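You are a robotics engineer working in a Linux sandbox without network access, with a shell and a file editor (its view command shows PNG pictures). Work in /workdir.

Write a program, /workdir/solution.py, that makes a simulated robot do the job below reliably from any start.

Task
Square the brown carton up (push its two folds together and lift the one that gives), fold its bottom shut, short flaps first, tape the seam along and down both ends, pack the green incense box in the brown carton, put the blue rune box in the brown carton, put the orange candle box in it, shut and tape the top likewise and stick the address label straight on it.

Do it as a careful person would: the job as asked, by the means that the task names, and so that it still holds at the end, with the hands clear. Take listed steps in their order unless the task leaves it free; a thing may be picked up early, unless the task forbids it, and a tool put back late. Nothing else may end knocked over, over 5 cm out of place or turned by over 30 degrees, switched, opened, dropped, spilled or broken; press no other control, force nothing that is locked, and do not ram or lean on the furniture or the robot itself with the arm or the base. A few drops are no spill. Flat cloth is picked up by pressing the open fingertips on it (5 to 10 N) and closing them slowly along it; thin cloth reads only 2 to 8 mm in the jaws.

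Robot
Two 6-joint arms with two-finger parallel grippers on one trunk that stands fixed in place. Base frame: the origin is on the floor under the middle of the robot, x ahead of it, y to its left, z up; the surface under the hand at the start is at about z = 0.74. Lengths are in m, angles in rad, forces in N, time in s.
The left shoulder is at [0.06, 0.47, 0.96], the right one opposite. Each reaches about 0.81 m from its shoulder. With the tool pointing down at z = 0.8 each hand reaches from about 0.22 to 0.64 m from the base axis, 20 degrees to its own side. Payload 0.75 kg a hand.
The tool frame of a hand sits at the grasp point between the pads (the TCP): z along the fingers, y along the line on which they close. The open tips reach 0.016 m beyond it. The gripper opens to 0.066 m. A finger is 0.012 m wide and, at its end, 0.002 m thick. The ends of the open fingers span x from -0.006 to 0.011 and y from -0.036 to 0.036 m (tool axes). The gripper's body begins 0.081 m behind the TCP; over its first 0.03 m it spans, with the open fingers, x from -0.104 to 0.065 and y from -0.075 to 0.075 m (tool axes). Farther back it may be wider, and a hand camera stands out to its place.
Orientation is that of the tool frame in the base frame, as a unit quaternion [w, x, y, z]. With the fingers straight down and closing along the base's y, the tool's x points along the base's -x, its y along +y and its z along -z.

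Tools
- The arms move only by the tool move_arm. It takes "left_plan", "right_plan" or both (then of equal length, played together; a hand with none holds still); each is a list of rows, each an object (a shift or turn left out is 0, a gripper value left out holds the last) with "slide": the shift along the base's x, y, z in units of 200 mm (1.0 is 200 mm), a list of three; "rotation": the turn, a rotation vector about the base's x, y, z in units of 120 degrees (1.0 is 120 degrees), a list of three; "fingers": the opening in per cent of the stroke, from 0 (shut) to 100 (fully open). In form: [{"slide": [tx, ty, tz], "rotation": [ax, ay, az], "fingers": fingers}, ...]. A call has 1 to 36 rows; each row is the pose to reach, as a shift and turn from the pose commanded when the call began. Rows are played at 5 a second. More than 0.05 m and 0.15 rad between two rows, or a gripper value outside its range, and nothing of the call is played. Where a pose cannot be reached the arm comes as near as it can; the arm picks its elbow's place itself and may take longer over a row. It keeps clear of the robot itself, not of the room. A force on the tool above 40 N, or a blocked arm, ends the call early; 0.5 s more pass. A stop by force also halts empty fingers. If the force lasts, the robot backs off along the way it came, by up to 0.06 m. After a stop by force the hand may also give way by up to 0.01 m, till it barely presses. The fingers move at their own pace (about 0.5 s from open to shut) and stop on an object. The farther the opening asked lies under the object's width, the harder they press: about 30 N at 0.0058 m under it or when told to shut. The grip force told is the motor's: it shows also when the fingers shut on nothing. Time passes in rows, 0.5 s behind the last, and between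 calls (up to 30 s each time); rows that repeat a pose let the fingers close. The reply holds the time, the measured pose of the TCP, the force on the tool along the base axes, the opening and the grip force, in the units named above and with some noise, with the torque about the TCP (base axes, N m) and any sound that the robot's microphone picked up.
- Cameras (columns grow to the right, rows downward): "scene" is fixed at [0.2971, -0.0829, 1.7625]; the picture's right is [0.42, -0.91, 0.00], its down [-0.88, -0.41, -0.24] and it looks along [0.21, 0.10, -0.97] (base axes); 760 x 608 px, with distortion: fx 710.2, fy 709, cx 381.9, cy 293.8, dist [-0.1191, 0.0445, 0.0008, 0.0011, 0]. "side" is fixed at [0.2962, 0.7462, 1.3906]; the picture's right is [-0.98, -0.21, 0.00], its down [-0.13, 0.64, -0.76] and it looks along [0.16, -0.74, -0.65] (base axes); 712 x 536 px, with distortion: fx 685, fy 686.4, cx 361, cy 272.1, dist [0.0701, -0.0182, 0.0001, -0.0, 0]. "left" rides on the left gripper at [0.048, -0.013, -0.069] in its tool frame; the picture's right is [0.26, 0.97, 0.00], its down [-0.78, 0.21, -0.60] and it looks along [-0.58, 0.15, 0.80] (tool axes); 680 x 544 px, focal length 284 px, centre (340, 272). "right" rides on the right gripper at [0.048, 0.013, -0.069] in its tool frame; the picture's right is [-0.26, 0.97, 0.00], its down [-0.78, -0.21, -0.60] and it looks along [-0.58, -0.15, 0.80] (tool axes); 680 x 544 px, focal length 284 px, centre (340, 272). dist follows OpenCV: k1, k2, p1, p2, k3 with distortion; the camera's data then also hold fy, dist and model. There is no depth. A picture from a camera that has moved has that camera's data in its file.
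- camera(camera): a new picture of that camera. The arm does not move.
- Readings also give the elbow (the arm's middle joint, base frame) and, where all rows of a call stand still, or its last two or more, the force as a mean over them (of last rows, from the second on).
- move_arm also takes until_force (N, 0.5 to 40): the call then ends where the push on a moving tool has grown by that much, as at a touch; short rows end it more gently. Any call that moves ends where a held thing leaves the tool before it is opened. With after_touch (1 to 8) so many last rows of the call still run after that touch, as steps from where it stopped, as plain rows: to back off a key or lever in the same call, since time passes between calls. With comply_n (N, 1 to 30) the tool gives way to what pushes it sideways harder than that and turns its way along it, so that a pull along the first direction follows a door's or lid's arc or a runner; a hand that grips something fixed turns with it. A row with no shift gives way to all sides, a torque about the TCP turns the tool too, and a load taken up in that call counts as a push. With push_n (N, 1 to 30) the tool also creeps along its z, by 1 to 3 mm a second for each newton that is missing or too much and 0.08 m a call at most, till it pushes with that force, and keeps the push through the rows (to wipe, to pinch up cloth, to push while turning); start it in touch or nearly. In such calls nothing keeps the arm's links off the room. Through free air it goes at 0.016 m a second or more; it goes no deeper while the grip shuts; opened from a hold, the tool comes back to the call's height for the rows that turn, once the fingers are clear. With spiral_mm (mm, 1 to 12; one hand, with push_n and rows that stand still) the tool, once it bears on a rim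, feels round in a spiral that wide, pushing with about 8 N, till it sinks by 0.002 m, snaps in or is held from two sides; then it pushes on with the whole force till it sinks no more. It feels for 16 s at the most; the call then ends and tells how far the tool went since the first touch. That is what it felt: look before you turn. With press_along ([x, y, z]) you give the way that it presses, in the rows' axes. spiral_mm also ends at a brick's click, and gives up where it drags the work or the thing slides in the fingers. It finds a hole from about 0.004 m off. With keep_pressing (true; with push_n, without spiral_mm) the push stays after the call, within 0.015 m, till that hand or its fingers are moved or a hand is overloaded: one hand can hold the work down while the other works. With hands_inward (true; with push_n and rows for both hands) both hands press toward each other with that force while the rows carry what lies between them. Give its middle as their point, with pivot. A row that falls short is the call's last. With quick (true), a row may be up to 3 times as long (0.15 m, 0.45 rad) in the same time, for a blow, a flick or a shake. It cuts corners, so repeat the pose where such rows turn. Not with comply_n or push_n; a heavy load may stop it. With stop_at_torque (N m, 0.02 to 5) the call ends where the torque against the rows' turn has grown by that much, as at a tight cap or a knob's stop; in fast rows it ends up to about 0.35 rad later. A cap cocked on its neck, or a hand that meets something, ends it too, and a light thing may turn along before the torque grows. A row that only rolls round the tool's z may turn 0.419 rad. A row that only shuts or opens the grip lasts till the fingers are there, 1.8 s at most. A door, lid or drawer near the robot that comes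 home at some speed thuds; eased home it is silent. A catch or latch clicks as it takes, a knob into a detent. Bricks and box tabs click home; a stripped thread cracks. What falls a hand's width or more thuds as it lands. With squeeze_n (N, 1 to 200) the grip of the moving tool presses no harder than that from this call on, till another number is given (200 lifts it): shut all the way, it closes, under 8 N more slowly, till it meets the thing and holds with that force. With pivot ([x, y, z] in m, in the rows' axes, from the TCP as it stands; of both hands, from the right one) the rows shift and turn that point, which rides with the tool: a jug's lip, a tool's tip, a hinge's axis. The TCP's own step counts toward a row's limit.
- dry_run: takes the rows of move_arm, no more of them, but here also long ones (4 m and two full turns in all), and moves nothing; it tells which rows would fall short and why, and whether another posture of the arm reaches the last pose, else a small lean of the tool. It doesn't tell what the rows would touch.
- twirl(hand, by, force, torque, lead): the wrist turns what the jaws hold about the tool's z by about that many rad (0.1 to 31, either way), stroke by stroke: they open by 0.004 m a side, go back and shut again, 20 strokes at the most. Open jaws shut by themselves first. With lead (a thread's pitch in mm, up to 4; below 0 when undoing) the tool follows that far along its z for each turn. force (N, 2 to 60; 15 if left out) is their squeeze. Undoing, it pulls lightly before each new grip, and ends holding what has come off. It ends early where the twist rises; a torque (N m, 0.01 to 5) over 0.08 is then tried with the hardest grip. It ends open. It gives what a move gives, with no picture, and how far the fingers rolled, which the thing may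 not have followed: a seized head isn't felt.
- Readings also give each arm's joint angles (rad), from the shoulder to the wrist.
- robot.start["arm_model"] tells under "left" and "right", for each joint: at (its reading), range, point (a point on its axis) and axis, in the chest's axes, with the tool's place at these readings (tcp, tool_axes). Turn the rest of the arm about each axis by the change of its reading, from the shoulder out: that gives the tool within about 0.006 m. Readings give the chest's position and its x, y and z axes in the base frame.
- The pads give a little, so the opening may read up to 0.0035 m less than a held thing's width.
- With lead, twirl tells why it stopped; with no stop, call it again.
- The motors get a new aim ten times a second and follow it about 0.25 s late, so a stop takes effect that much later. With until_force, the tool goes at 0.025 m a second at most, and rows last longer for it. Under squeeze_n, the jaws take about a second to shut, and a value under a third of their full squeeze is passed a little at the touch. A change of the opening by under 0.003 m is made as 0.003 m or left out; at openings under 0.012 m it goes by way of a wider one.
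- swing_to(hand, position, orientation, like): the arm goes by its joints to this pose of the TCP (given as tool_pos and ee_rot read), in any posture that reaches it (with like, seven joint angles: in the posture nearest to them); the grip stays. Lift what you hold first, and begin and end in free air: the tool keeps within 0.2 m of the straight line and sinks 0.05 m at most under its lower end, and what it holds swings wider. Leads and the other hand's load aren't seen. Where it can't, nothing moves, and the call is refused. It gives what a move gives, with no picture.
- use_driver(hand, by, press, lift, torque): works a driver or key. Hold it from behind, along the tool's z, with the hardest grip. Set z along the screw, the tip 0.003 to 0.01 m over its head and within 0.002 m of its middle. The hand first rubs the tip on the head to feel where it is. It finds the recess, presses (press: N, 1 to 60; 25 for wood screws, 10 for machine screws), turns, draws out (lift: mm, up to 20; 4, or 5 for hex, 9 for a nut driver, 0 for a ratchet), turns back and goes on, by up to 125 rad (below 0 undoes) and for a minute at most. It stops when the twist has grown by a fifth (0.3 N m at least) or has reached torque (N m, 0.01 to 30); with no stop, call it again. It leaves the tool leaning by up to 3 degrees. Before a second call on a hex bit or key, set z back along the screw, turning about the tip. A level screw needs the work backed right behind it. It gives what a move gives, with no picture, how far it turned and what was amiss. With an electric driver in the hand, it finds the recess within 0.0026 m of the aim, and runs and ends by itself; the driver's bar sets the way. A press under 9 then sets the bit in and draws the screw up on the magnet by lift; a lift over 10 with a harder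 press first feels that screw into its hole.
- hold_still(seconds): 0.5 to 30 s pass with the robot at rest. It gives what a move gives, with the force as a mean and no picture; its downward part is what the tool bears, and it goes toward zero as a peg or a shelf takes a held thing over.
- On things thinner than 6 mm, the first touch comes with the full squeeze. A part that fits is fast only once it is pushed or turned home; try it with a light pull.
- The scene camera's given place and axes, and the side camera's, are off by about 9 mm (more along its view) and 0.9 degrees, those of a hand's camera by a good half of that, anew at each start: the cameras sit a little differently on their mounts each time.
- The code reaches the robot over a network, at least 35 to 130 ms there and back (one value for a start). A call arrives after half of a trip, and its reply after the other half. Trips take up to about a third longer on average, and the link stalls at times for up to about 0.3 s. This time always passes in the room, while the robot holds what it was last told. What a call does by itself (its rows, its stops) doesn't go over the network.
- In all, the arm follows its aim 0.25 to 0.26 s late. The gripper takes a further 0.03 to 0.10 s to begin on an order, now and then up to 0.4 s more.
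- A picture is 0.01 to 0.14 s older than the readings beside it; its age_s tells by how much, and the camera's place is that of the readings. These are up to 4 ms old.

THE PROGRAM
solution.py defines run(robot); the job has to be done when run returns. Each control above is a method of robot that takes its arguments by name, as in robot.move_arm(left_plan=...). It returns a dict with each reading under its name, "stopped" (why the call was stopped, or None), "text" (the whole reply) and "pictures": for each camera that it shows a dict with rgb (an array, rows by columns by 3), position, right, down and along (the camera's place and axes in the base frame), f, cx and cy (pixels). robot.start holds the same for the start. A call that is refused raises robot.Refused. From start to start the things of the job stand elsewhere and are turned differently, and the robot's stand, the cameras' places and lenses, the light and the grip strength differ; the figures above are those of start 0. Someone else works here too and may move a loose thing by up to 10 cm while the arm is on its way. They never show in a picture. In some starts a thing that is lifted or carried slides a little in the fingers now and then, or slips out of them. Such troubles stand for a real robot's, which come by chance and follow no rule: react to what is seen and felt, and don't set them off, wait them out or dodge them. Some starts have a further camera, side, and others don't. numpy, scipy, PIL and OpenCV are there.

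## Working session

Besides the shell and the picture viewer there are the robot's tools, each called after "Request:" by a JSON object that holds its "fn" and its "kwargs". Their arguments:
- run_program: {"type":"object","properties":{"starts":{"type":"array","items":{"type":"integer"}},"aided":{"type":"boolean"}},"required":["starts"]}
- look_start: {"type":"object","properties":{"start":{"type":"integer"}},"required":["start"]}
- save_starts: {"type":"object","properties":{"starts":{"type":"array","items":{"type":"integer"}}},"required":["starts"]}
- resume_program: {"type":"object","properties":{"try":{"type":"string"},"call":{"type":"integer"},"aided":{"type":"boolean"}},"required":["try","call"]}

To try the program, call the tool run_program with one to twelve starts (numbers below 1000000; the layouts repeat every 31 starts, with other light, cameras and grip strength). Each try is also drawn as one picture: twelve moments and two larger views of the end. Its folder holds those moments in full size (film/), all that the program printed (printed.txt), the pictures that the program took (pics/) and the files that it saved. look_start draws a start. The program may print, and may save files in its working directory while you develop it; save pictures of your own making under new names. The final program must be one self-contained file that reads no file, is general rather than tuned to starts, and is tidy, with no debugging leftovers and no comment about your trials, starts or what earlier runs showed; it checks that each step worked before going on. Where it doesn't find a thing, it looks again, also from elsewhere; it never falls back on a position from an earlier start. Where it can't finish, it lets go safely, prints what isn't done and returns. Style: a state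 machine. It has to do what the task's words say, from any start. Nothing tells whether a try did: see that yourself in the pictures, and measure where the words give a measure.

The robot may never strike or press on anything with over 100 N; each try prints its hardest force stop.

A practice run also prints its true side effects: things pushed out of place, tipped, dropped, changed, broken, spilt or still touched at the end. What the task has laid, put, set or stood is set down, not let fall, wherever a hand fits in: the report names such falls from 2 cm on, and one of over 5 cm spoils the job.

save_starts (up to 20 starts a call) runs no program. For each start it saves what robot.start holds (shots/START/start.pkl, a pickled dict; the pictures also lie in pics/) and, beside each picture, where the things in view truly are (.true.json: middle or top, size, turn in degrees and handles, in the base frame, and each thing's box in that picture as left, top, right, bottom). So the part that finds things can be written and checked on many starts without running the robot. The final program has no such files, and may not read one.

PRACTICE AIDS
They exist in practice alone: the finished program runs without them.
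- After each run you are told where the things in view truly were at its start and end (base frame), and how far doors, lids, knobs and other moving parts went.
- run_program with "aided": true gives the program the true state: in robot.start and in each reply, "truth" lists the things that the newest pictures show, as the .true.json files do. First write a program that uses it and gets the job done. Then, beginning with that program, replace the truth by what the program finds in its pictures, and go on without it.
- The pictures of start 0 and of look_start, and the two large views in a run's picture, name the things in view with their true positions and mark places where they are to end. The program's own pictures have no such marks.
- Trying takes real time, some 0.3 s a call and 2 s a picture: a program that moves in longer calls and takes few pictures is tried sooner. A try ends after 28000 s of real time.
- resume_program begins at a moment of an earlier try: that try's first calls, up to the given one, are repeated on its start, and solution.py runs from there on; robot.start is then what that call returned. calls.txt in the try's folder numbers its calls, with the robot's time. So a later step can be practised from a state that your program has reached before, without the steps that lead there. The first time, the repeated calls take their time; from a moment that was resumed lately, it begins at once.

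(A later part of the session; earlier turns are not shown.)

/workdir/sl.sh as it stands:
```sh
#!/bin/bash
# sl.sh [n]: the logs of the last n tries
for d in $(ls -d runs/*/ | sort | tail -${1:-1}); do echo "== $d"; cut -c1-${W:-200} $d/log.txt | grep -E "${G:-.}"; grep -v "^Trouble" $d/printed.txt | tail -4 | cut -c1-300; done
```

```bash
cd /workdir && cat p/h_tape.py
```

```text
# ------------------------------------------------------------------ taping

ON_WALL, ON_TOP, TAIL = HALF_LENGTH + ROLLER, BOARD - 0.0005 + ROLLER, -0.045      # places of the roller's middle
TAPE_SHOWS = 0.18                                       # by so much tape is stronger in colour than card
SLIPPING = (0.008, 0.003, 0.008, 0.025, 0.07, 0.025)    # spreads of a thing's pose between the fingers
LEANS = (-15, -8, -22)                                  # of the fingers on the gun's handle


def gun_grip(lean):
    """The tool in the gun's frame: only the pads are on the handle, as near to the roll as leaves that free to turn."""
    return touch(Pose(), vec(-0.177 + 0.0008 * lean, 0.032, -0.0135), aim(0, lean, 180)).pose


def taping(top, grasp, steep, low, push=5.0):
    """The gun hand's steps, in stages: up the right end, along the seam, down the left end, and the cut.

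    A hard push across the gun would turn it in the fingers, so on the ends it lies as flat as the arm allows.
    """
    def at(x, z, slope=92, ahead=0.0, down=0.0):
        gun = top @ Pose((x, 0, z), Rx(rad(-90)) @ Rz(rad(180 - slope)))
        return Step(gun @ grasp.inv(), top.R @ vec(ahead, 0, -down), grasp.p)

    def up(z, force=0.0, off=0.0):
        return at(-ON_WALL - off, z, steep, force)

    def down(z, force=0.0, off=0.0):
        return at(ON_WALL + off, z, low, -force)

    return {"poise": [at(-ON_WALL - 0.025, 0.03)], "lower": [up(0, 0, 0.022), up(TAIL, 0, 0.015)],
            "touch": [up(TAIL), up(TAIL, 2)], "stick": [up(TAIL, push)],
            "climb": [up(TAIL + 0.008, push + 1.5), up(-0.005, push + 1.5)], "crest": [up(0, push + 1.5)],
            "rise": [up(-0.001, 2), at(-ON_WALL, -0.002, 92, 2)],
            "land": [at(-ON_WALL - 0.001, 0.003), at(-ON_WALL, 0.018), at(-0.118, 0.025), at(-0.105, 0.025), at(-0.104, ON_TOP),
                     at(-0.104, ON_TOP, 92, 0, 8)],
            "begin": [at(-0.098, ON_TOP, 92, 0, 10), at(-0.01, ON_TOP, 92, 0, 10), at(-0.01, ON_TOP), at(-0.01, ON_TOP + 0.008)],
            "go on": [at(-0.015, ON_TOP), at(-0.015, ON_TOP, 90, 0, 10), at(0.054, ON_TOP, 65, 0, 9), at(0.112, ON_TOP, 48, 0, 8),
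                      at(0.121, ON_TOP, 45, 0, 3), at(0.135, ON_TOP, 20 + low / 2), down(-0.002, 0, 0.014)],
            "meet": [down(-0.002), down(-0.002, 2)], "descend": [down(-0.002, 6), down(TAIL / 2, 7)], "end": [down(TAIL, 7.5)],
            "cut": [at(ON_WALL, TAIL, 66, -3), at(ON_WALL + 0.04, TAIL, 66), at(ON_WALL + 0.045, 0.07, 68)]}


def holding_shut(top, lean):
    """The other hand's steps: its open fingers press both long flaps down, one on either side of the seam."""
    def at(x, z, force=0.0):
        return touch(top, vec(x, 0, z), aim(180, lean), REAR_CORNER, -Z * force)

    return [at(0.05, 0.075), at(0.05, 0.05), at(0.05, 0.003, 18), at(0.06, 0.04), at(0.1, 0.05)]


def bracing(top, x, heading, lean):
    """Then it steadies the carton from the far flap, beside the tape."""
    def at(z, force=0.0):
        return touch(top, vec(x, -0.058, z), aim(heading, lean), REAR_CORNER, -Z * force)

    return [at(0.035), at(0.003), at(0.003, 22), at(0.003), at(0.04)]


class TapeWork(CartonWork):
    """Fetching the tape gun, taping the seam with it and putting it back."""

    def __init__(self, robot):
        super().__init__(robot)
        self.gun_home = None

    def regrasp(self, arm, views, pivots=(0,)):
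        """Learn from pictures how the thing in a hand lies, pivoted between the pads by about one of these angles."""
        held, pin = Thing(arm.thing.name, arm.thing.parts, arm.grasp), Pose(X * 0.003)

        def score(pivot):
            held.put(arm.pose @ pin @ Pose(R=Ry(rad(pivot))) @ pin.inv(), SLIPPING)
            return showing(held, views, self.things)

        score(max(pivots, key=score))
        fit([held], views, self.things, (12, 8, 4, 2))
        seen = agreement(held, views, self.things) > SURE * 0.7
        if seen:
            arm.carry(arm.thing, arm.pose.inv() @ held.pose)
        return seen

    def take(self, arm, thing, grasp, least):
        """Close a hand on a thing that it has been put around."""
        self.grip([arm], 0)
        if arm.width < least:
            raise Trouble(f"the {arm.hand} hand has missed the {thing.name}")
        arm.carry(thing, grasp)
        self.things.remove(thing)

    def release(self, arm, opening):
        arm.carry(None)
        self.grip([arm], opening)

    # -------------------------------------------------------------- the gun

    def carry_gun(self, goal):
        """Take the gun to a posture so that its weight twists it least between the pads.

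        If need be, the wrist turns over on the way while it is nearly straight and the forearm nearly level.
        """
        arm = self.right
        start, detours = arm.goal, [[]]
        for lift, pitch, share in around((0.3, 0, 0.6, -0.3), (0, 0.15, 0.3, -0.15), (0.5, 0, 1)):
            level = (start[0] + (goal[0] - start[0]) * share, lift, math.pi / 2 - lift - pitch)
            detours.append([vec(*level, q[3], math.copysign(0.25, q[4]), q[5]) for q in (start, goal)])

        def cost(vias):
            ends = [start, *vias, goal]
            R = arm.fk(np.vstack([np.linspace(a, b, 12) for a, b in zip(ends, ends[1:])])).R
            twist = np.abs((np.cross(R @ arm.load[1], Z) * R[..., 1]).sum(-1)).max() * self.gun.weight
            return max(twist, 0.15) + 0.004 * np.abs(np.diff(ends, axis=0)).sum()

        self.travel(arm, goal, detours=sorted(detours, key=cost))

    def tipping(self, home, lying, hanging, twist, towards, swivel, tilt):
        """Steps from over the lying gun to the lifted one, given the grip for either. It is first stood up on its toe.

        Where the wrist cannot turn far enough, the gun lies a little twisted about the grip.
        """
        home = home @ flat_pose(*lying.p[:2], rad(twist)) @ Pose(-lying.p * (1, 1, 0))
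        corners, side = np.vstack([part.corners() for part in self.gun.parts]), Rz(rad(towards)) @ X
        toe, steps = corners[np.argmax(corners @ (side - Z))], []
        for t in np.linspace(0, 1, 7):
            gun = Pose(toe, Rz(rad(swivel) * t ** 1.5) @ rv(np.cross(Z, side) * rad(tilt) * t)) @ Pose(-toe)
            gun = gun.moved(Z * (corners[:, 2].min() - (gun @ corners)[:, 2].min()))
            steps.append(Step(home @ gun @ lying.toward(hanging, t)))
        return ([steps[0].moved(home.R @ vec(-0.005, 0, 0.055))] + steps
                + [steps[-1].moved(Z * 0.03), steps[-1].moved(Z * 0.08)])

    def gun_way(self, home, grips):
        """The best way to take the gun from a pose, or lay it there, with one of these pairs of grips."""
        arm, gun = self.right, self.gun
        solids, touchable = self.surroundings(gun, *self.trays), [self.table] + solids_of(self.trays)
        held = gun.balls(grips[0][1].inv())

        def room(postures):
            return np.minimum(clearance(arm.cover(postures, 0.04), solids, touchable),
                              clearance(arm.cover(postures, 0.02, held), solids) + 0.005)

        options = around(range(len(grips)), (0, 8, -8, 15, -15), (0, 25, -25, 50, -50, 65, -65), range(-120, 121, 30),
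                         (79, 70))
        way = best_way(arm, lambda k, *rest: self.tipping(home, *grips[k], *rest), options, room,
                       strays((0, 0, 0, 0, 79), (0.04, 0.006, 0.001, 0.0008, 0.012)))
        if way is None:
            raise NoWay("the tape gun is out of reach")
        return way

    def fetching(self):
        """The best way to take the gun from where it lies, and the grip that it gives."""
        grips = [(gun_grip(lean),) * 2 for lean in LEANS]
        way = self.gun_way(self.gun.pose, grips)
        return way, grips[way.option[0]][0]

    def take_gun(self):
        arm, gun = self.right, self.gun
        self.spot(gun)
        way, grip = self.fetching()
        self.approach({arm: way}, 0.04)
        self.confirm(gun, arm)
        steps = self.tipping(gun.pose, grip, grip, *way.option[1:])
        self.follow({arm: [steps[1].toward(steps[0], 0.25)]}, 0.015)
        self.settle(arm)
        self.follow({arm: [steps[1].moved(-Z * 0.001)]}, 0.004)
        self.gun_home = gun.pose
        self.take(arm, gun, grip.inv(), 0.012)
        arm.load = (Z * 4, arm.grasp @ vec(-0.175, 0.04, 0))
        self.follow({arm: steps[2:-2]}, 0.012)
        arm.carry(gun, arm.grasp)
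        self.follow({arm: steps[-2:]}, 0.012)

    def put_gun_back(self):
        """Stand the gun on its toe and lay it down; if need be, it pivots between the pads as it goes down."""
        arm, gun = self.right, self.gun
        grip = arm.grasp.inv()
        way = self.gun_way(self.gun_home, [(grip, grip)] + [(Pose(grip.p, gun_grip(lean).R), grip) for lean in LEANS])
        self.carry_gun(way.postures[-1])
        self.follow({arm: [way.steps[-2], way.steps[-3].moved(Z * 0.012)]}, 0.02)
        self.settle(arm)
        self.follow({arm: way.steps[-3:-2]}, 0.004)
        arm.load = (Z * 4, arm.grasp @ vec(-0.175, 0.04, 0))
        self.follow({arm: way.steps[-4:0:-1]}, 0.012)
        gun.put(flat_pose(*self.gun_home.p[:2], self.gun_home.yaw))
        self.release(arm, 0.04)
        self.follow({arm: way.steps[:1]})
        self.things.append(gun)
        self.rest(arm)

    # -------------------------------------------------------------- the seam

    def taping_ways(self, grasp):
        """Ways for the gun hand, and for the other one holding and bracing."""
        left, right, carton = self.left, self.right, self.carton
        if abs(wrap(carton.ground.yaw - rad(132))) > rad(25):
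            raise NoWay("the carton is turned the wrong way for taping")
        held, solids = self.gun.balls(grasp), self.obstacles(carton, self.gun)
        tape = best_way(right, lambda *slopes: sum(taping(carton.top, grasp, *slopes).values(), []),
                        around((160, 152, 144, 135), (5, 12, 20, 26, 32, 40)),
                        lambda postures: clearance(right.cover(postures, 0.02, held), solids), strays((160, 5), (0.005, 0.007)))
        if tape is None:
            raise NoWay("the seam is out of the gun's reach")
        along = (carton.top.inv() @ right.fk(tape.postures[::3]).p)[:, 0]
        first, second = [swept(right.cover(tape.postures[::3][part], 0.02, held)) for part in (along < 0, along > -0.06)]
        hold = self.plan(left, lambda lean: holding_shut(carton.top, lean), around((45, 55, 35, 25)), strays(45, [0.003]),
                         moving=[carton], opening=STROKE, other=first, least=-0.005)
        brace = self.plan(left, lambda *option: bracing(carton.top, *option),
                          around((-0.03, 0.02, 0.06), (135, 120, 150), (58, 50, 66)),
                          strays((-0.03, 135, 58), (0.5, 0.002, 0.004)), moving=[carton], other=second, least=-0.005)
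        return {"tape": tape, "hold": hold, "brace": brace}

    def taping_place(self):
        def place(ahead, aside, turn):
            return flat_pose(max(0.455, self.edge + 0.08) + ahead, aside, rad(124 + turn))

        return self.place_for(partial(self.taping_ways, self.fetching()[1].inv()),
                              around((0, 0.02, -0.02), (-0.07, -0.09, -0.05, -0.025, 0, 0.03), (0, 8, 16)), place,
                              strays((0, -0.07, 0), (3, 2, 0.006)))

    def poise_gun(self):
        """Hang the gun beside the seam's end. It pivots between the pads as it is carried, so look how it hangs."""
        left, right = self.left, self.right
        for pivots in (np.r_[-60:40:3], np.r_[-6:7:3], (0,)):
            self.carry_gun(self.taping_ways(right.grasp)["tape"].postures[0])
            self.settle(right)
            before, roll = right.grasp, right.pose @ right.grasp @ self.gun.parts[1].pose.p
            views = self.glance(left, roll, 0.27, deg(self.carton.ground.yaw) - 205, 55) + [self.picture(self.scene)]
            if not self.regrasp(right, views, pivots):
                raise Trouble("the tape gun is not to be made out in the hand")
            if before.gap(right.grasp)[0] < 0.008:
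                break

    def tape(self):
        """Lay one strip. It has taken if it rips off the roll down to its end and does not snap before the cut."""
        left, right, carton = self.left, self.right, self.carton
        self.poise_gun()
        tape, hold, brace = self.taping_ways(right.grasp).values()
        holds = self.come_to(carton, {left: hold}, STROKE)[left]
        braces, top, push = brace.anew(), carton.top, 5.0

        def stage(name, shift=np.zeros(3), pace=0.008):
            """Tells how far from its aim the roller then is, along the carton's axes."""
            self.follow({right: taping(top @ Pose(shift), right.grasp, *tape.option, push)[name]}, pace)
            return np.clip((right.pose @ right.grasp.p - right.aim @ right.grasp.p) @ top.R, -0.012, 0.012)

        self.follow({left: holds[1:3]}, 0.006)
        carton.expect(**{name: (90, 0) for name in carton.FLAPS})
        stage("poise")
        stage("lower", pace=0.015)
        self.settle(right)
        self.listen()
        wall = touched = X * stage("touch")
        for push in (5.0, 5.5, 6.0, 6.5):
            given = X * stage("stick", wall)
            if "rip" in self.listen():
                break
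            wall = wall + given
        off = stage("climb", wall, 0.012)
        given = wall[0] + off[0] - touched[0]
        stage("crest", wall + Z * (0.8 * given - off[2]))
        wall = wall + X * stage("rise", wall)
        level = Z * stage("land", wall)
        stage("begin", level)
        self.follow({left: holds[3:]})
        self.travel(left, brace.postures[0], 0)
        self.follow({left: braces[1:3]}, 0.008)
        stage("go on", level)
        self.settle(right)
        wall = X * stage("meet")
        stage("descend", wall)
        sounds = self.listen()
        stage("end", wall)
        last = self.listen()
        stage("cut", wall)
        self.follow({left: braces[3:]}, 0.01)
        return "snap" not in sounds + last and "rip" in last

    def tape_shows(self, views):
        """For points along the seam: how much stronger than the card's their colour is (nan where they are not seen)."""
        points = self.carton.top @ np.array([[(x, y, BOARD) for y in (-0.007, 0.007, -0.062, 0.062)] for x in np.r_[-0.1:0.1:17j]])
        votes = []
        for view in views:
            seen, strength = view.shows(points), View.sample(view.strength, view.project(points))
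            card = np.median(strength[:, 2:][seen[:, 2:]]) if seen[:, 2:].any() else np.nan
            votes.append(np.where(seen[:, :2].all(1), strength[:, :2].min(1) - card, np.nan))
        return np.fmax.reduce(votes)

    def seam_is_taped(self):
        """Look whether tape covers the whole seam, and how the long flaps stand."""
        carton, views = self.carton, self.look_round()
        share = self.locate(views, **{name: (90, 0) for name in carton.FLAPS})
        strength = self.tape_shows(views)
        if share < SURE or (strength > TAPE_SHOWS).mean() < 0.3:
            if self.locate(views, near=(60, 20), far=(60, 20)) < SURE:
                raise Trouble("the carton is not as expected")
            return False
        return not (strength < TAPE_SHOWS).any()
```

```bash
cd /workdir && cat p/i_pack.py p/j_job.py p/z_dbg.py; cat v/tt.py
```

```text
# ------------------------------------------------------------------ packing and labelling

FLOOR = -HEIGHT + 0.0045        # of the carton's inside, from its top
BERTHS = {"green incense box": (0, 0.048), "blue rune box": (-0.042, -0.02), "orange candle box": (0.048, -0.02)}


def box_grip(box, lean, roll, along, tilt=0):
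    """The tool in a box's frame, holding it across its width. Tilted sideways, it rights the box as it closes."""
    return touch(Pose(), vec(along, 0, box.parts[0].half[2] - 0.017), Rx(rad(tilt)) @ aim(0, lean, roll)).pose


def label_grip(frame, x, z, pitch, roll):
    """The fingertips, one over the other, at a place along a label's frame."""
    return touch(frame, vec(x, 0, z), aim(0, 90 - pitch, roll))


class PackWork(TapeWork):
    """Putting the boxes into the carton and the label onto it."""

    def stowing(self, arm, box, grasp):
        """The best way to set a box, held so, down at its berth in the carton; None if there is none."""
        half, (x, y), top = box.parts[0].half, BERTHS[box.name], self.carton.top

        def make(tilt, pitch, turn, shift, sideways):
            R = Rx(rad(tilt)) @ Ry(rad(pitch)) @ Rz(rad(turn))
            down = Step(top @ Pose((x + shift, y + sideways, FLOOR + np.abs(R[2]) @ half + 0.002), R) @ grasp.inv())
            above = down.moved(Z * 0.075 - top.R @ Y * y * 0.3)
            return [above.moved(Z * 0.06), above, down.moved(Z * 0.02), down]

        solids, opening = self.obstacles(), 2 * half[1] + 0.008
        options = around((0, 8, 16, 24, -8, -16), (0, 7, -7), (0, 180), (0, 0.01, -0.01), (0, -0.006 * np.sign(y)))
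        return best_way(arm, make, options, lambda q: clearance(arm.cover(q, opening), solids),
                        strays((0, 0, 0, 0, 0), (0.002, 0.008, 0, 2, 4)), least=-0.002, enough=0.007)

    def pick(self, box):
        self.spot(box)
        arm, half = self.arm_for(box), box.parts[0].half
        grips = around((10, 20, 0, 30, 40), (0, 180), (0, -half[0] * 0.35))
        stowings = {grip: self.stowing(arm, box, box_grip(box, *grip).inv()) for grip in grips}

        def make(turn, tilt, *grip):
            step = Step(box.pose @ Pose(R=Rz(rad(turn))) @ box_grip(box, *grip, tilt))
            return [step.backed(0.04), step, step.moved(Z * 0.03).backed(0.02), step.moved(Z * 0.05).backed(0.06)]

        turns = (0, 180) if half[0] > half[1] else (0, 90, 180, 270)
        options = [(*way, *grip) for way in around(turns, (0, 9, -9, 17, -17)) for grip in grips if stowings[grip]]
        opening = min(STROKE, 2 * half[1] + 0.02)
        way = self.plan(arm, make, options,
                        lambda turn, tilt, *grip: 0.2 - stowings[grip].merit + 0.001 * grip[0] + abs(grip[2]) + 0.006 * abs(tilt),
                        enough=0.008, opening=opening, moving=[box], touching=self.trays)
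        steps = self.come_to(box, {arm: way}, opening)[arm]
        self.follow({arm: [steps[1].backed(0.025)]}, 0.012)
        self.settle(arm)
        self.follow({arm: steps[1:2]}, 0.007)
        self.take(arm, box, box_grip(box, *way.option[2:]).inv(), 2 * half[1] - 0.008)
        self.follow({arm: steps[2:]}, 0.012)

    def stow(self, arm):
        box, carton = arm.thing, self.carton
        way = self.stowing(arm, box, arm.grasp)
        if way is None:
            raise Trouble(f"there is no way into the carton for the {box.name}")
        self.approach({arm: way}, None)
        self.confirm(carton)
        self.follow({arm: way.steps[1:2]}, 0.015)
        self.settle(arm)
        self.follow({arm: way.steps[2:]}, 0.008)
        placed = carton.top.inv() @ arm.aim @ arm.grasp
        self.release(arm, 2 * box.parts[0].half[1] + 0.008)
        self.follow({arm: way.steps[2::-1]}, 0.015)
        carton.contents[box] = flat_pose(*placed.p[:2], placed.yaw, FLOOR + box.parts[0].half[2])
        self.watch(**{name: (carton.flap(name), 6) for name in carton.FLAPS})

    # -------------------------------------------------------------- the label

    def sticking(self, turn, side, pitch, roll):
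        """The left hand's steps to lay the hanging label on the carton, far end first, and to let go of it."""
        frame = self.carton.top @ flat_pose(0, 0.028 * side, rad(turn), BOARD)
        arc = [(LABEL_LENGTH / 2 - math.sqrt(0.01 - z * z), z) for z in (0.05, 0.03, 0.013)]
        return frame, [label_grip(frame, x, z, pitch, roll) for x, z in [(-0.02, 0.11), (-0.02, 0.068)] + arc
                       + [(-0.075, 0.016), (-0.12, 0.06)]]

    def label(self):
        left, right, feeder = self.left, self.right, self.feeder
        self.spot(feeder)

        def peeling(pitch, roll):
            return [label_grip(feeder.pose, x, z, pitch, roll) for x, z in (
                (-0.08, 0.02), (-0.07, 0), (-0.044, 0), (-0.046, 0.03), (-0.05, 0.06), (-0.06, 0.1), (-0.09, 0.15))]

        peel = self.plan(left, peeling, around((30, 22, 40), (90, -90)), strays((30, 0), (0.005, 0)), opening=0.02,
                         touching=[feeder])
        self.approach({left: peel}, 0.02)
        self.confirm(feeder, left)
        steps = peeling(*peel.option)
        self.follow({left: steps[1:2]}, 0.01)
        self.settle(left)
        self.follow({left: steps[2:3]}, 0.006)
        self.grip([left], 0)
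        self.follow({left: steps[3:]}, 0.006)

        lay = self.plan(left, lambda *option: self.sticking(*option, *peel.option)[1], around((180, 0), (1, -1)),
                        touching=[self.carton])
        frame, steps = self.sticking(*lay.option, *peel.option)
        self.approach({left: lay}, None)
        self.confirm(self.carton)
        self.follow({left: steps[1:-2]}, 0.005)

        def dab(x, heading, lean):
            return [touch(frame, vec(x, 0, z), aim(heading, lean), REAR_CORNER, -Z * force)
                    for z, force in ((0.03, 0), (0, 0), (0, 6), (0, 6), (0, 0), (0.012, 0))]

        press = self.plan(right, partial(dab, 0.04), around((180, 150, 210, 120, 90), (45, 35, 55)), strays((180, 45), (0.001, 0.003)),
                          touching=[self.carton], other=left.balls())
        self.approach({right: press}, 0)
        self.follow({right: press.steps[1:4]}, 0.008)
        self.grip([left], 0.012)
        self.follow({left: steps[-2:]}, 0.006)
        self.rest(left)
        self.follow({right: press.steps[4:] + [step for x in (0.01, -0.02, -0.048) for step in dab(x, *press.option)[1:]]}, 0.008)


# ------------------------------------------------------------------ the job

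class State(Enum):
    SURVEY = "find the things"
    LINE_UP = "line the flat carton up"
    SQUARE = "square the carton"
    STAND = "stand the carton up"
    TURN = "turn the carton"
    SHORT_FLAPS = "fold the short flaps"
    LONG_FLAPS = "fold the long flaps"
    TAKE_GUN = "take the tape gun"
    TAPE = "tape the seam"
    PUT_GUN = "put the tape gun back"
    INSPECT = "inspect the tape"
    TIP_OVER = "tip the carton over"
    SPREAD = "spread the top flaps"
    PICK = "pick a box up"
    STOW = "put a box into the carton"
    LABEL = "stick the label on"
    RECOVER = "let go and look again"
    DONE = "done"


class Job(PackWork):
    """The state machine. Each state acts and looks at the outcome; what is seen decides on the next state."""

    def __init__(self, robot):
        super().__init__(robot)
        self.surveyed = self.tape_laid = self.taped = self.labelled = False
        self.goal = None                # footing that the carton is to be turned to
        self.strips, self.visits = 0, Counter()

    @property
    def unpacked(self):
        return [box for box in self.boxes if box not in self.carton.contents]

    def unspread(self):
        return next((names for names in (("far", "near"), ("left", "right")) if max(map(self.carton.flap, names)) > -25), None)

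    def after_turn(self, place, state):
        """That state, unless the carton has to be taken to a place first."""
        self.goal = place
        return state if place is None else State.LINE_UP if self.carton.lying else State.TURN

    def off_station(self):
        """The station if the carton stands too far from it; else None."""
        shift, turn = self.footing.gap(self.station())
        return None if shift < 0.03 and turn < rad(9) else self.station()

    def due(self):
        """The state that comes next, by what is known of the things."""
        carton, holder = self.carton, next((arm for arm in self.arms if arm.thing), None)
        if not self.surveyed:
            return State.SURVEY
        if holder and holder.thing is self.gun:
            return State.PUT_GUN if self.tape_laid else State.TAPE
        if holder:
            return State.STOW
        if self.tape_laid:
            return State.INSPECT
        if carton.skew < 65:
            return self.after_turn(self.berth() if carton.skew < 20 else None, State.SQUARE)
        if carton.lying:
            return State.STAND
        if carton.bottom_shut and self.unpacked:
            return self.after_turn(self.off_station(), State.SPREAD if self.unspread() else State.PICK)
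        if not self.taped:
            if min(carton.flap("left"), carton.flap("right")) < 58:
                return self.after_turn(self.off_station(), State.SHORT_FLAPS)
            if min(carton.flap("near"), carton.flap("far")) < 35:
                return self.after_turn(self.off_station(), State.LONG_FLAPS)
            return self.after_turn(self.taping_place(), State.TAKE_GUN)
        if not carton.bottom_shut:
            return self.after_turn(self.tipping_place(), State.TIP_OVER)
        return State.DONE if self.labelled else State.LABEL

    def do(self, state):
        {State.SURVEY: self.begin, State.LINE_UP: lambda: self.line_up(self.goal), State.SQUARE: self.square, State.STAND: self.stand,
         State.TURN: lambda: self.turn(self.goal), State.SHORT_FLAPS: self.fold_short_flaps,
         State.LONG_FLAPS: self.fold_long_flaps, State.TAKE_GUN: self.take_gun, State.TAPE: self.seal,
         State.PUT_GUN: self.put_gun_back, State.INSPECT: self.inspect, State.TIP_OVER: self.turn_over, State.SPREAD: lambda: self.spread(self.unspread()),
         State.PICK: lambda: self.pick(self.unpacked[0]), State.STOW: lambda: self.stow(self.left if self.left.thing else self.right),
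         State.LABEL: self.finish, State.RECOVER: self.recover}[state]()

    def begin(self):
        for arm in self.arms:
            self.swing(arm, arm.q - vec(0, 0.03, 0, 0, 0, 0))
        self.rest()
        self.survey()
        self.surveyed = True

    def seal(self):
        self.strips += 1
        try:
            self.tape_laid = self.tape() or self.strips % 3 == 0
        except NoWay:
            self.tape_laid = True
            raise

    def inspect(self):
        self.taped, self.tape_laid = self.seam_is_taped(), False

    def turn_over(self):
        self.tip_over()
        self.taped = False

    def finish(self):
        self.label()
        self.labelled = True

    def recover(self):
        for arm in self.arms:
            if not arm.thing:
                if arm.width > 0.001:
                    self.grip([arm], min(STROKE, arm.width + 0.02))
                self.withdraw(arm)
        if self.surveyed:
            carton = self.carton
            hidden = carton.FLAPS if self.taped or self.tape_laid else carton.FLAPS[:2] * int(min(carton.form.value[3:]) > 35)
            self.watch(**{name: (carton.flap(name), 25) for name in carton.FLAPS if name not in hidden})

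    def run(self):
        state = self.due()
        while state is not State.DONE:
            self.visits[state] += 1
            if self.visits[state] > 9:
                print("Not done: I could not", state.value)
                break
            try:
                self.do(state)
                state = self.due()
            except Trouble as trouble:
                print(f"Trouble as I tried to {state.value}: {trouble}")
                state = State.RECOVER
        self.rest()


def run(robot):
    Job(robot).run()


# ---- debugging aids (development builds only)
import base64, io, pickle, time, traceback, zlib
np.set_printoptions(precision=4, suppress=True, linewidth=170)
_LOG = open('log.txt', 'w')
def log(*a): print(*a, file=_LOG); _LOG.flush()
REC, TRUTH, LIVE, CALL0, RESUME, OPT = [], {}, set(), [0], None, {'stop': None, 'side': False, 'hook': None}
def ncall(): return CALL0[0] + len(REC)
def _see(r):
    if 'truth' in r:
        LIVE.clear()
        for t in r['truth']: TRUTH[t['name']] = t; LIVE.add(t['name']); SEEN[t['name']] = ncall()
SEEN = {}
_call = Body.call
def _dcall(self, name, **kw):
    try: r = _call(self, name, **kw)
    except Trouble as e: REC.append((name, None, {})); log('  #%d' % ncall(), e); raise
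    REC.append((name, kw.get('camera'), {k: v for k, v in r.items() if k not in ('pictures', 'text')}))
    _see(r)
    if r.get('stopped'): log('  #%d STOP' % ncall(), r['stopped'][:150])
    for k in r:
        if ('reach' in k or 'hear' in k) and r[k] and str(r[k]).replace('rip', '').replace('snap', '').strip(', '): log('  #%d' % ncall(), k, r[k])
    return r
Body.call = _dcall
def tground(t, turn=0): return flat_pose(t['centre'][0], t['centre'][1], rad(t['yaw'] + turn))
def mm(v): return '(' + ','.join('%.0f' % (x * 1e3) for x in v) + ')'
def true_carton(since=0):
    T = {n: t for n, t in TRUTH.items() if n.startswith('brown carton') and 'inside' not in n}; W = ['left', 'right', 'front', 'back']
    live = [n for n in T if SEEN[n] >= ncall() - since or n in LIVE]
    if len(live) < 3: return None
    walls = sorted([n for n in T if n.endswith('wall')], key=lambda n: -SEEN[n])
    th = 90 if not walls else 180 - T[walls[0]]['now'] if 'back' in walls[0] else T[walls[0]]['now']
    c, pts, fl = Carton(), {}, {}
    for end, s in (('bottom', 1), ('top', -1)):
        fl[end] = [T.get(f'brown carton {w} {end} flap', {'now': 0})['now'] for w in W]; c.form.value[:] = [th] + fl[end]; S = c.shape()
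        for i, w in enumerate(W):
            pts['brown carton' if w == 'front' else f'brown carton {w} wall'] = S[i].pose.p; pts[f'brown carton {w} {end} flap'] = S[4 + i].pose.p * (1, 1, s)
    a, d = np.array([pts[n] for n in live]), np.array([T[n]['centre'] for n in live])
    R = Rotation.align_vectors(d - d.mean(0), a - a.mean(0))[0].as_matrix()
    return Pose(d.mean(0) - R @ a.mean(0), R) @ Pose(-X * WIDTH / 2 * math.cos(rad(th))), th, fl
def report(j, since=3):
    c = j.carton; s = f"M {mm(c.middle.p)} h{deg(c.ground.yaw):.0f} " + ' '.join('%.0f' % v for v in c.form.value); t = true_carton(since)
    if t:
        P, th, fl = t; tilt = deg(math.acos(min(1, np.abs(P.R[2]).max()))); f = fl['top' if c.bottom_shut else 'bottom']; o = fl['bottom' if c.bottom_shut else 'top']
        if c.bottom_shut: f = [f[0], f[1], f[3], f[2]]
        s += f" | T d{mm(c.middle.p - P.p)} dh{deg(wrap(c.ground.yaw - P.yaw)):.1f} tilt{tilt:.0f} {th:.0f} " + ' '.join('%.0f' % v for v in f) + ' / ' + ' '.join('%.0f' % v for v in o)
    return s
def st(a): return f"{a.hand[0]} tip{mm(a.pose @ TIP)} err{mm(a.pose @ TIP - a.aim @ TIP)} w{a.width * 1e3:.1f}"
def _wrap(cls, name, after):
    f = getattr(cls, name)
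    def g(self, *a, **k):
        r = f(self, *a, **k); after(self, r, *a, **k); return r
    setattr(cls, name, g)
SHARES = []
_wrap(Cell, 'track', lambda j, r, th, *a, **k: SHARES.append(r))
_wrap(Cell, 'confirm', lambda j, r, th, *a: NOTES.append('cf%.2f' % SHARES[-1]))
_wrap(Cell, 'watch', lambda j, r, **k: NOTES.append('w%.2f' % SHARES[-1]))
_wrap(Body, 'feel', lambda j, r, *a: NOTES.append('feel' + mm(r.values())))
_agree = agreement
def agreement(*a):
    r = _agree(*a); AG[:] = [r]; return r
AG = [0]
def gun_error(j):
    t, c = TRUTH.get('red tape gun'), true_carton(3)
    if j.right.thing is not j.gun or 'red tape gun' not in LIVE or not c: return ''
    M = j.carton.middle.inv() @ j.right.pose @ j.right.grasp; P = c[0].inv()
    if j.carton.bottom_shut: P = Pose(R=Rx(math.pi)) @ P
    dc, dh = M @ vec(-0.141, 0.05, 0) - P @ vec(*t['centre']), M @ vec(-0.235, 0.032, 0) - P @ vec(*t['handles'][0]); return mm(dc + (dc - dh) * 1.5)
_wrap(TapeWork, 'regrasp', lambda j, r, a, *k: NOTES.append('rg%.2f/%.0f' % (AG[0], deg(lg(a.grasp.R @ Rx(math.pi))[1])) + gun_error(j)))
_wrap(TapeWork, 'tape_shows', lambda j, r, *a: NOTES.append(''.join('?' if x != x else '#' if x > TAPE_SHOWS else '.' for x in r)))
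_wrap(TapeWork, 'tape', lambda j, r: NOTES.append('OK' if r else 'FLAWED'))
NOTES = []
class _P(pickle.Pickler):
    def persistent_id(s, o):
        if o is s.robot: return 'robot'
        if isinstance(o, type) and globals().get(o.__name__) is o and o.__module__ == Pose.__module__: return o.__name__
class _U(pickle.Unpickler):
    def persistent_load(s, n): return s.robot if n == 'robot' else globals()[n]
def checkpoint(j, name):
    with open('ck_%04d_%s.pkl' % (ncall(), name), 'wb') as f: p = _P(f, 4); p.robot = j.robot; p.dump((ncall(), {k: v for k, v in j.__dict__.items() if not callable(v)}, TRUTH, SEEN))
_do = Job.do
class Halt(BaseException): pass
def _ddo(self, state):
    if OPT['stop'] and OPT['stop'](self, state): checkpoint(self, state.name); raise Halt
    checkpoint(self, state.name); n = ncall(); NOTES.clear()
    try: _do(self, state)
    except Trouble as e:
        tb = traceback.extract_tb(e.__traceback__); log(f'{n} {state.name} TROUBLE #{ncall()} {e}', [f.name for f in tb[1:] if f.name not in ('g', 'do', '<lambda>')][-3:], *NOTES, 'last%.2f' % (SHARES or [0])[-1], report(self)); raise
    log(f'{n} {state.name}', *NOTES, report(self))
Job.do = _ddo
def side(j):
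    try: j.call('camera', camera='side')
    except Trouble: j.call('camera', camera='scene')
def restore(robot):
    u = _U(io.BytesIO(zlib.decompress(base64.b64decode(RESUME)))); u.robot = robot; n, d, T, S = u.load(); CALL0[0] = n; TRUTH.update(T); SEEN.update(S)
    class Blank:
        start = None
    j = Job.__new__(Job); keep = Body.__init__; Body.__init__ = lambda s, r: None; Job.__init__(j, robot); Body.__init__ = keep; j.__dict__.update(d)
    for old, new in zip([j.gun, j.feeder, j.leaflet] + j.boxes, [make_gun(), make_feeder(), make_leaflet()] + [make_box(n) for n in BOXES]): old.parts = new.parts
    return j
def run(robot):
    _see(robot.start); j = restore(robot) if RESUME else Job(robot)
    try: (OPT['hook'] or Job.run)(j)
    except Halt: pass
    except Exception: log(traceback.format_exc())
    finally: checkpoint(j, 'END'); pickle.dump(({k: v for k, v in robot.start.items() if k not in ('pictures', 'text')}, REC), open('rec.pkl', 'wb')); log('calls', ncall(), 'cpu %.0f' % time.process_time())
import sys as _sys
_fo = Body.follow
def _dfo(j, paths, *a, **k):
    h = len(j.heard); _fo(j, paths, *a, **k); f = _sys._getframe(1)
    if f.f_code.co_name not in ('stage', 'tape') or j.right.thing is not j.gun or f.f_locals.get('name') in ('poise',): return
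    a = j.right; U = j.carton.top.inv(); g = TRUTH.get('red tape gun'); cw = TRUTH['brown carton']; M = a.pose @ a.grasp
    dc, dh = U.R @ (vec(*g['centre']) - M @ vec(-0.141, 0.05, 0)), U.R @ (vec(*g['handles'][0]) - M @ vec(-0.235, 0.032, 0))
    log('   ', f.f_locals.get('name', 'L' + mm(U.R @ (j.left.pose.p - j.left.aim.p))), f"car{mm(U @ true_carton(0)[0].p) if true_carton(0) else ''}{cw['yaw']:.0f} w{a.width * 1e3:.1f} read{mm((U @ M).p)} off{mm(dc + (dc - dh) * 1.5)}", j.heard[h:])
Body.follow = _dfo
_wrap(TapeWork, 'taping_ways', lambda j, r, g: TW.__setitem__(0, [w.option for w in r.values()]))
TW = [0]
_wrap(TapeWork, 'tape', lambda j, r: log(TW))
```

```bash
cd /workdir && ls runs | tail -8; W=220 ./sl.sh 3; cat v/fine.py
```

```text
076_start42
077_start42
078_start42
079_start33
079_start42
079_start46
080_start46
081_start46
== runs/079_start46/
0 SURVEY M (416,-38,818) h90 2 0 0 0 0 | T d(1,2,-0) dh0.1 tilt0 2 0 -0 0 0 / 0 -0 0 0
58 LINE_UP cf0.85 w1.00 M (455,-35,818) h97 2 0 0 0 0 | T d(1,3,-0) dh0.1 tilt0 2 0 -0 0 0 / 0 -0 0 0
72 SQUARE cf0.90 feel(-1,-0) w0.97 M (459,-83,818) h97 77 0 0 0 0 | T d(2,2,-0) dh-0.0 tilt0 77 0 -0 0 0 / 0 0 0 0
101 STAND cf0.83 w0.95 M (421,2,866) h91 86 -9 -9 -2 0 | T d(2,3,-0) dh0.1 tilt0 86 -8 -8 0 0 / 0 -0 0 0
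124 SHORT_FLAPS cf0.91 w0.90 M (422,4,866) h91 86 64 63 -2 0 | T d(3,4,-0) dh0.1 tilt0 87 63 63 -2 -1 / 0 -0 1 1
139 LONG_FLAPS cf0.72 w0.90 M (414,11,866) h97 86 78 78 47 53 | T d(1,5,0) dh0.3 tilt0 88 88 88 47 53 / 0 -0 -0 2
174 TURN cf0.86 w0.85 M (456,-67,866) h124 86 78 78 47 53 | T d(4,1,0) dh0.2 tilt0 88 88 88 46 52 / 0 -0 -0 1
189 TAKE_GUN cf0.84 M (456,-67,866) h124 86 78 78 47 53 | T d(4,1,0) dh0.2 tilt0 88 88 88 46 52 / 0 -0 -0 1
    lower car(5,81) w21.8 read(-139,-1,-41) off(-1,-1,3) 
    touch car(5,81) w21.8 read(-123,-1,-46) off(-3,-0,2) 
    stick car(5,81) w22.2 read(-119,0,-46) off(-9,-2,-2) 
    stick car(5,81) w22.7 read(-114,0,-45) off(-16,-1,-7) 
    stick car(5,81) w23.4 read(-109,0,-44) off(-22,0,-9) 
    climb car(5,81) w24.6 read(-99,1,-1) off(-39,-3,-20) 
    crest car(5,81) w24.6 read(-98,1,1) off(-39,-3,-19) 
    land car(5,81) w21.8 read(-104,-2,17) off(0,-10,-2) rip
  #239 heard rip, rip
    begin car(5,81) w21.8 read(-11,-0,22) off(5,-8,-1) rip, rip
  #243 heard rip, rip
    go on car(8,89) w21.8 read(139,-0,3) off(-0,1,-4) rip, riprip
    meet car(8,89) w21.8 read(128,-3,-4) off(0,14,-7) 
    descend car(8,89) w22.5 read(125,-4,-16) off(2,21,-17) rip
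    end car(8,89) w22.6 read(124,-4,-40) off(5,28,-22) rip
    cut car(8,89) w23.7 read(174,-0,66) off(28,-13,-15) snap
201 TAPE rg0.78/11(-2,5,-2) rg0.59/10(-0,4,-4) cf0.79 OK M (456,-68,866) h124 86 90 90 90 90 | T d(12,3,0) dh0.0 tilt0 88 90 90 90 90 / 0 -0 0 -0
251 PUT_GUN M (456,-68,866) h124 86 90 90 90 90 | T d(12,3,0) dh0.1 tilt0 88 90 90 90 90 / 0 -0 0 -0
264 INSPECT ################# M (447,-69,866) h124 86 90 90 90 90 | T d(4,2,0) dh-0.1 tilt0 88 90 90 90 90 / 0 -0 2 -0
269 TURN cf0.88 w0.95 M (421,-1,866) h93 86 90 90 90 90 | T d(2,3,0) dh0.2 tilt0 88 90 90 90 90 / 0 -0 0 0
calls 284 cpu 78
== runs/080_start46/
189 TAKE_GUN cf0.89 M (456,-67,866) h124 86 78 78 47 53 | T d(4,1,0) dh0.2 tilt0 88 88 88 46 52 / 0 -0 -0 1
    L(4,1,-2) car(2,4,-51)-56 w21.8 read(-147,-6,27) off(4,1,5) 
    lower car(1,4,-51)-56 w21.8 read(-138,0,-40) off(-4,2,3) 
    touch car(1,4,-51)-56 w21.8 read(-122,1,-49) off(-4,1,3) 
    stick car(1,4,-51)-56 w21.8 read(-122,1,-48) off(-4,1,1) rip
    climb car(1,4,-51)-56 w21.8 read(-121,1,-9) off(-5,-0,-1) rip
    crest car(1,4,-51)-56 w22.1 read(-121,1,1) off(-8,0,-3) 
    rise car(1,4,-51)-56 w22.0 read(-120,-0,-6) off(-6,-3,5) rip
    land car(2,4,-51)-56 w21.8 read(-103,0,12) off(3,-3,2) rip
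    begin car(2,4,-51)-56 w21.8 read(-14,-1,17) off(4,-1,3) rip, rip
    L(1,-0,1) car(7,-12,-51)-58 w21.8 read(-13,-1,19) off(3,-1,2) 
    L(2,-5,-2) car(7,-12,-51)-58 w21.8 read(-12,-2,21) off(3,1,3) 
    go on car(7,-12,-51)-58 w21.8 read(138,-3,0) off(5,5,-3) rip, ripsnap
    meet car(7,-11,-51)-58 w21.8 read(131,1,-5) off(5,6,-4) 
    descend car(7,-11,-51)-58 w21.8 read(129,-1,-20) off(4,8,-8) 
    end car(7,-11,-51)-58 w22.0 read(129,-1,-41) off(4,8,-9) 
    cut car(7,-11,-51)-58 w23.3 read(179,2,65) off(23,4,-9) 
    L(1,-4,-1) car(7,-11,-51)-58 w23.1 read(180,1,67) off(25,3,-9) 
[[(160, 5), (45,), (0.02, 135, 58)]]
202 TAPE rg0.79/14(-2,2,-5) cf0.80 FLAWED M (456,-68,866) h124 86 90 90 90 90 | T d(-5,-12,0) dh1.9 tilt0 88 90 90 90 90 / 0 -0 -1 1
    L(2,2,-2) car(-7,-5,-51)-58 w21.8 read(-155,9,32) off(3,2,4) 
    lower car(-7,-5,-51)-58 w21.8 read(-138,-1,-43) off(-5,1,-1) 
    touch car(-7,-5,-51)-58 w21.8 read(-131,1,-47) off(-5,1,-0) 
    stick car(-7,-5,-51)-58 w21.8 read(-131,-1,-44) off(-6,1,-4) rip
    climb car(-7,-5,-51)-58 w22.4 read(-129,2,-10) off(-11,3,-8) rip
    crest car(-7,-5,-51)-58 w22.4 read(-129,2,2) off(-12,1,-10) rip
    rise car(-7,-5,-51)-58 w22.0 read(-127,-0,-6) off(-7,2,6) rip
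    land car(-7,-5,-51)-58 w21.8 read(-107,-1,13) off(-1,3,5) rip
    begin car(-7,-5,-51)-58 w21.8 read(-13,-1,17) off(1,3,2) rip, rip
    L(-0,0,-2) car(-4,-14,-51)-58 w21.8 read(-13,-1,18) off(-1,4,5) 
    L(3,-2,-2) car(-4,-14,-51)-58 w21.8 read(-12,-2,21) off(1,4,3) 
    go on car(-4,-14,-51)-58 w21.8 read(137,-3,-0) off(4,7,0) snap
    meet car(-4,-13,-51)-58 w21.8 read(123,-1,-6) off(4,8,-2) 
    descend car(-13,-13,-51)-56 w21.8 read(109,-3,-21) off(4,11,-5) 
    end car(-13,-13,-51)-56 w21.8 read(109,-4,-43) off(4,10,-4) 
    cut car(-16,-13,-51)-55 w23.4 read(171,-0,66) off(24,5,-10) 
    L(-0,-3,-1) car(-16,-13,-51)-55 w23.4 read(171,0,69) off(24,5,-10) 
[[(160, 5), (45,), (0.02, 135, 58)]]
245 TAPE rg0.60/13(5,-6,-4) cf0.70 FLAWED M (456,-56,866) h126 86 90 90 90 90 | T d(-20,6,0) dh0.9 tilt0 88 90 90 90 90 / 0 -0 -1 1
calls 285 cpu 5
== runs/081_start46/
    lower car(2,4,-51)-56 w21.8 read(-139,-1,-40) off(-2,0,4) 
    touch car(2,4,-51)-56 w21.8 read(-122,1,-50) off(-2,1,3) rip
    stick car(1,4,-51)-56 w21.8 read(-122,1,-48) off(-5,0,3) 
    climb car(2,4,-51)-56 w22.4 read(-119,3,-11) off(-8,0,-7) rip
    crest car(2,4,-51)-56 w22.5 read(-119,2,2) off(-11,-1,-8) rip
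    rise car(2,4,-51)-56 w22.2 read(-118,0,-8) off(-5,-2,6) rip, rip
    land car(1,4,-51)-56 w21.8 read(-98,0,12) off(3,-2,3) snap, rip
    begin car(1,4,-51)-56 w21.8 read(-13,0,13) off(5,-0,3) rip, rip
    [0. 0. 0.] car(7,3,-51)-56 w21.8 read(-15,0,12) off(4,0,3) 
         F [-0.1  1.2  1. ] aimz (12) L (1,-3,-2)
    [  0.   0. -10.] car(7,3,-51)-56 w21.8 read(-16,-1,11) off(4,1,4) rip
         F [-0.   1.7 -7.7] aimz (12) L (1,-3,-2)
    [  0.   0. -10.] car(7,3,-51)-56 w21.8 read(-7,-3,11) off(5,4,4) rip
         F [  1.2  -0.5 -11.7] aimz (9) L (1,-3,-2)
    [  0.   0. -10.] car(7,3,-51)-56 w21.8 read(6,-3,11) off(5,4,1) rip
         F [  2.7  -8.6 -14.7] aimz (7) L (1,-3,-2)
    [ 0.  0. -9.] car(7,3,-51)-56 w21.8 read(21,-4,11) off(4,6,3) 
         F [  0.9   0.8 -10.8] aimz (7) L (1,-3,-2)
    [ 0.  0. -9.] car(7,3,-51)-56 w21.8 read(36,-3,11) off(3,7,2) rip
         F [  1.   -1.1 -11.5] aimz (9) L (1,-3,-2)
    [ 0.  0. -9.] car(7,3,-51)-56 w21.8 read(48,-0,11) off(3,8,5) rip
         F [  2.5  -6.1 -10. ] aimz (12) L (1,-3,-2)
    [ 0.  0. -9.] car(7,3,-51)-56 w21.8 read(63,-2,10) off(1,7,5) 
         F [ 2.1 -4.1 -9.1] aimz (10) L (1,-3,-2)
    [ 0.  0. -8.] car(7,3,-51)-56 w22.1 read(78,-1,8) off(0,7,8) rip
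         F [ 0.9  0.  -8.3] aimz (10) L (1,-3,-2)
    [ 0.  0. -8.] car(7,3,-51)-56 w22.2 read(94,-0,7) off(-2,7,9) rip
         F [ 1.5 -2.7 -7.8] aimz (10) L (1,-3,-2)
    [ 0.  0. -8.] car(7,3,-51)-56 w22.2 read(110,1,7) off(-0,7,10) rip
         F [ 1.6 -2.9 -6.6] aimz (12) L (1,-3,-2)
    [ 0.  0. -3.] car(7,3,-51)-56 w21.8 read(123,2,6) off(5,4,1) 
         F [ 0.9 -3.8 -3.4] aimz (12) L (1,-3,-2)
    [0. 0. 0.] car(7,3,-51)-56 w21.8 read(134,-1,15) off(6,6,-0) 
         F [ 0.3 -0.8 -1.7] aimz (12) L (1,-3,-2)
    [0. 0. 0.] car(7,3,-51)-56 w21.8 read(139,-0,-4) off(5,5,-3) 
         F [ 0.4 -0.9 -1.6] aimz (-6) L (1,-3,-2)
    meet car(7,3,-51)-56 w21.8 read(128,2,-1) off(6,6,-5) rip
    descend car(7,3,-51)-56 w22.0 read(126,-2,-14) off(5,9,-11) rip
    end car(7,3,-51)-56 w22.4 read(125,-2,-38) off(5,8,-14) rip
    cut car(7,3,-51)-56 w23.1 read(172,0,70) off(22,4,-8) snap
[[(160, 5), (45,), (0.02, 135, 58)]]
202 TAPE rg0.79/14(-3,3,-5) cf0.79 FLAWED M (456,-68,866) h124 86 90 90 90 90 | T d(6,-4,0) dh-0.4 tilt0 88 90 90 90 90 / 0 -0 0 0
calls 259 cpu 3
def est(arm):
    sag,fr=arm.sag_and_friction(arm.q); tool,J=arm.jacobian(arm.q); f,p=arm.load
    tau=(arm.asked-arm.read-sag-fr*arm.rub-arm.trim)*STIFFNESS-J.T@np.r_[f,np.cross(tool.R@p,f)]
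    r=tool.R@arm.grasp.p; A=(J[:3]+np.cross(J[3:].T,r).T).T; w=1/(fr*STIFFNESS)
    return np.linalg.lstsq(A*w[:,None],tau*w,rcond=None)[0]
_f2 = Body.follow
def _fine(j, paths, *a, **k):
    f = _sys._getframe(1)
    if f.f_code.co_name == 'stage' and f.f_locals['name'] in FINE:
        steps = [Step(j.right.aim, j.right.force)] + paths[j.right]
        for s in filled(steps, [max(1, round(norm(x.pose @ j.right.grasp.p - y.pose @ j.right.grasp.p) / 0.014)) for x, y in zip(steps, steps[1:])]):
            def stage(name): _f2(j, {j.right: [s]}, *a, **k); 
            stage('%s' % np.round(j.carton.top.R.T @ s.force)); log('         F', np.round(j.carton.top.R.T @ est(j.right), 1), 'aimz', mm((j.carton.top.inv() @ j.right.aim @ j.right.grasp.p)[2:]), 'L', mm(j.carton.top.R.T @ (j.left.pose.p - j.left.aim.p)))
    elif f.f_code.co_name == 'stage':
        def stage(name): _f2(j, paths, *a, **k)
        stage(f.f_locals['name'])
    else: _f2(j, paths, *a, **k)
Body.follow = _fine
FINE = ('go on',)
```

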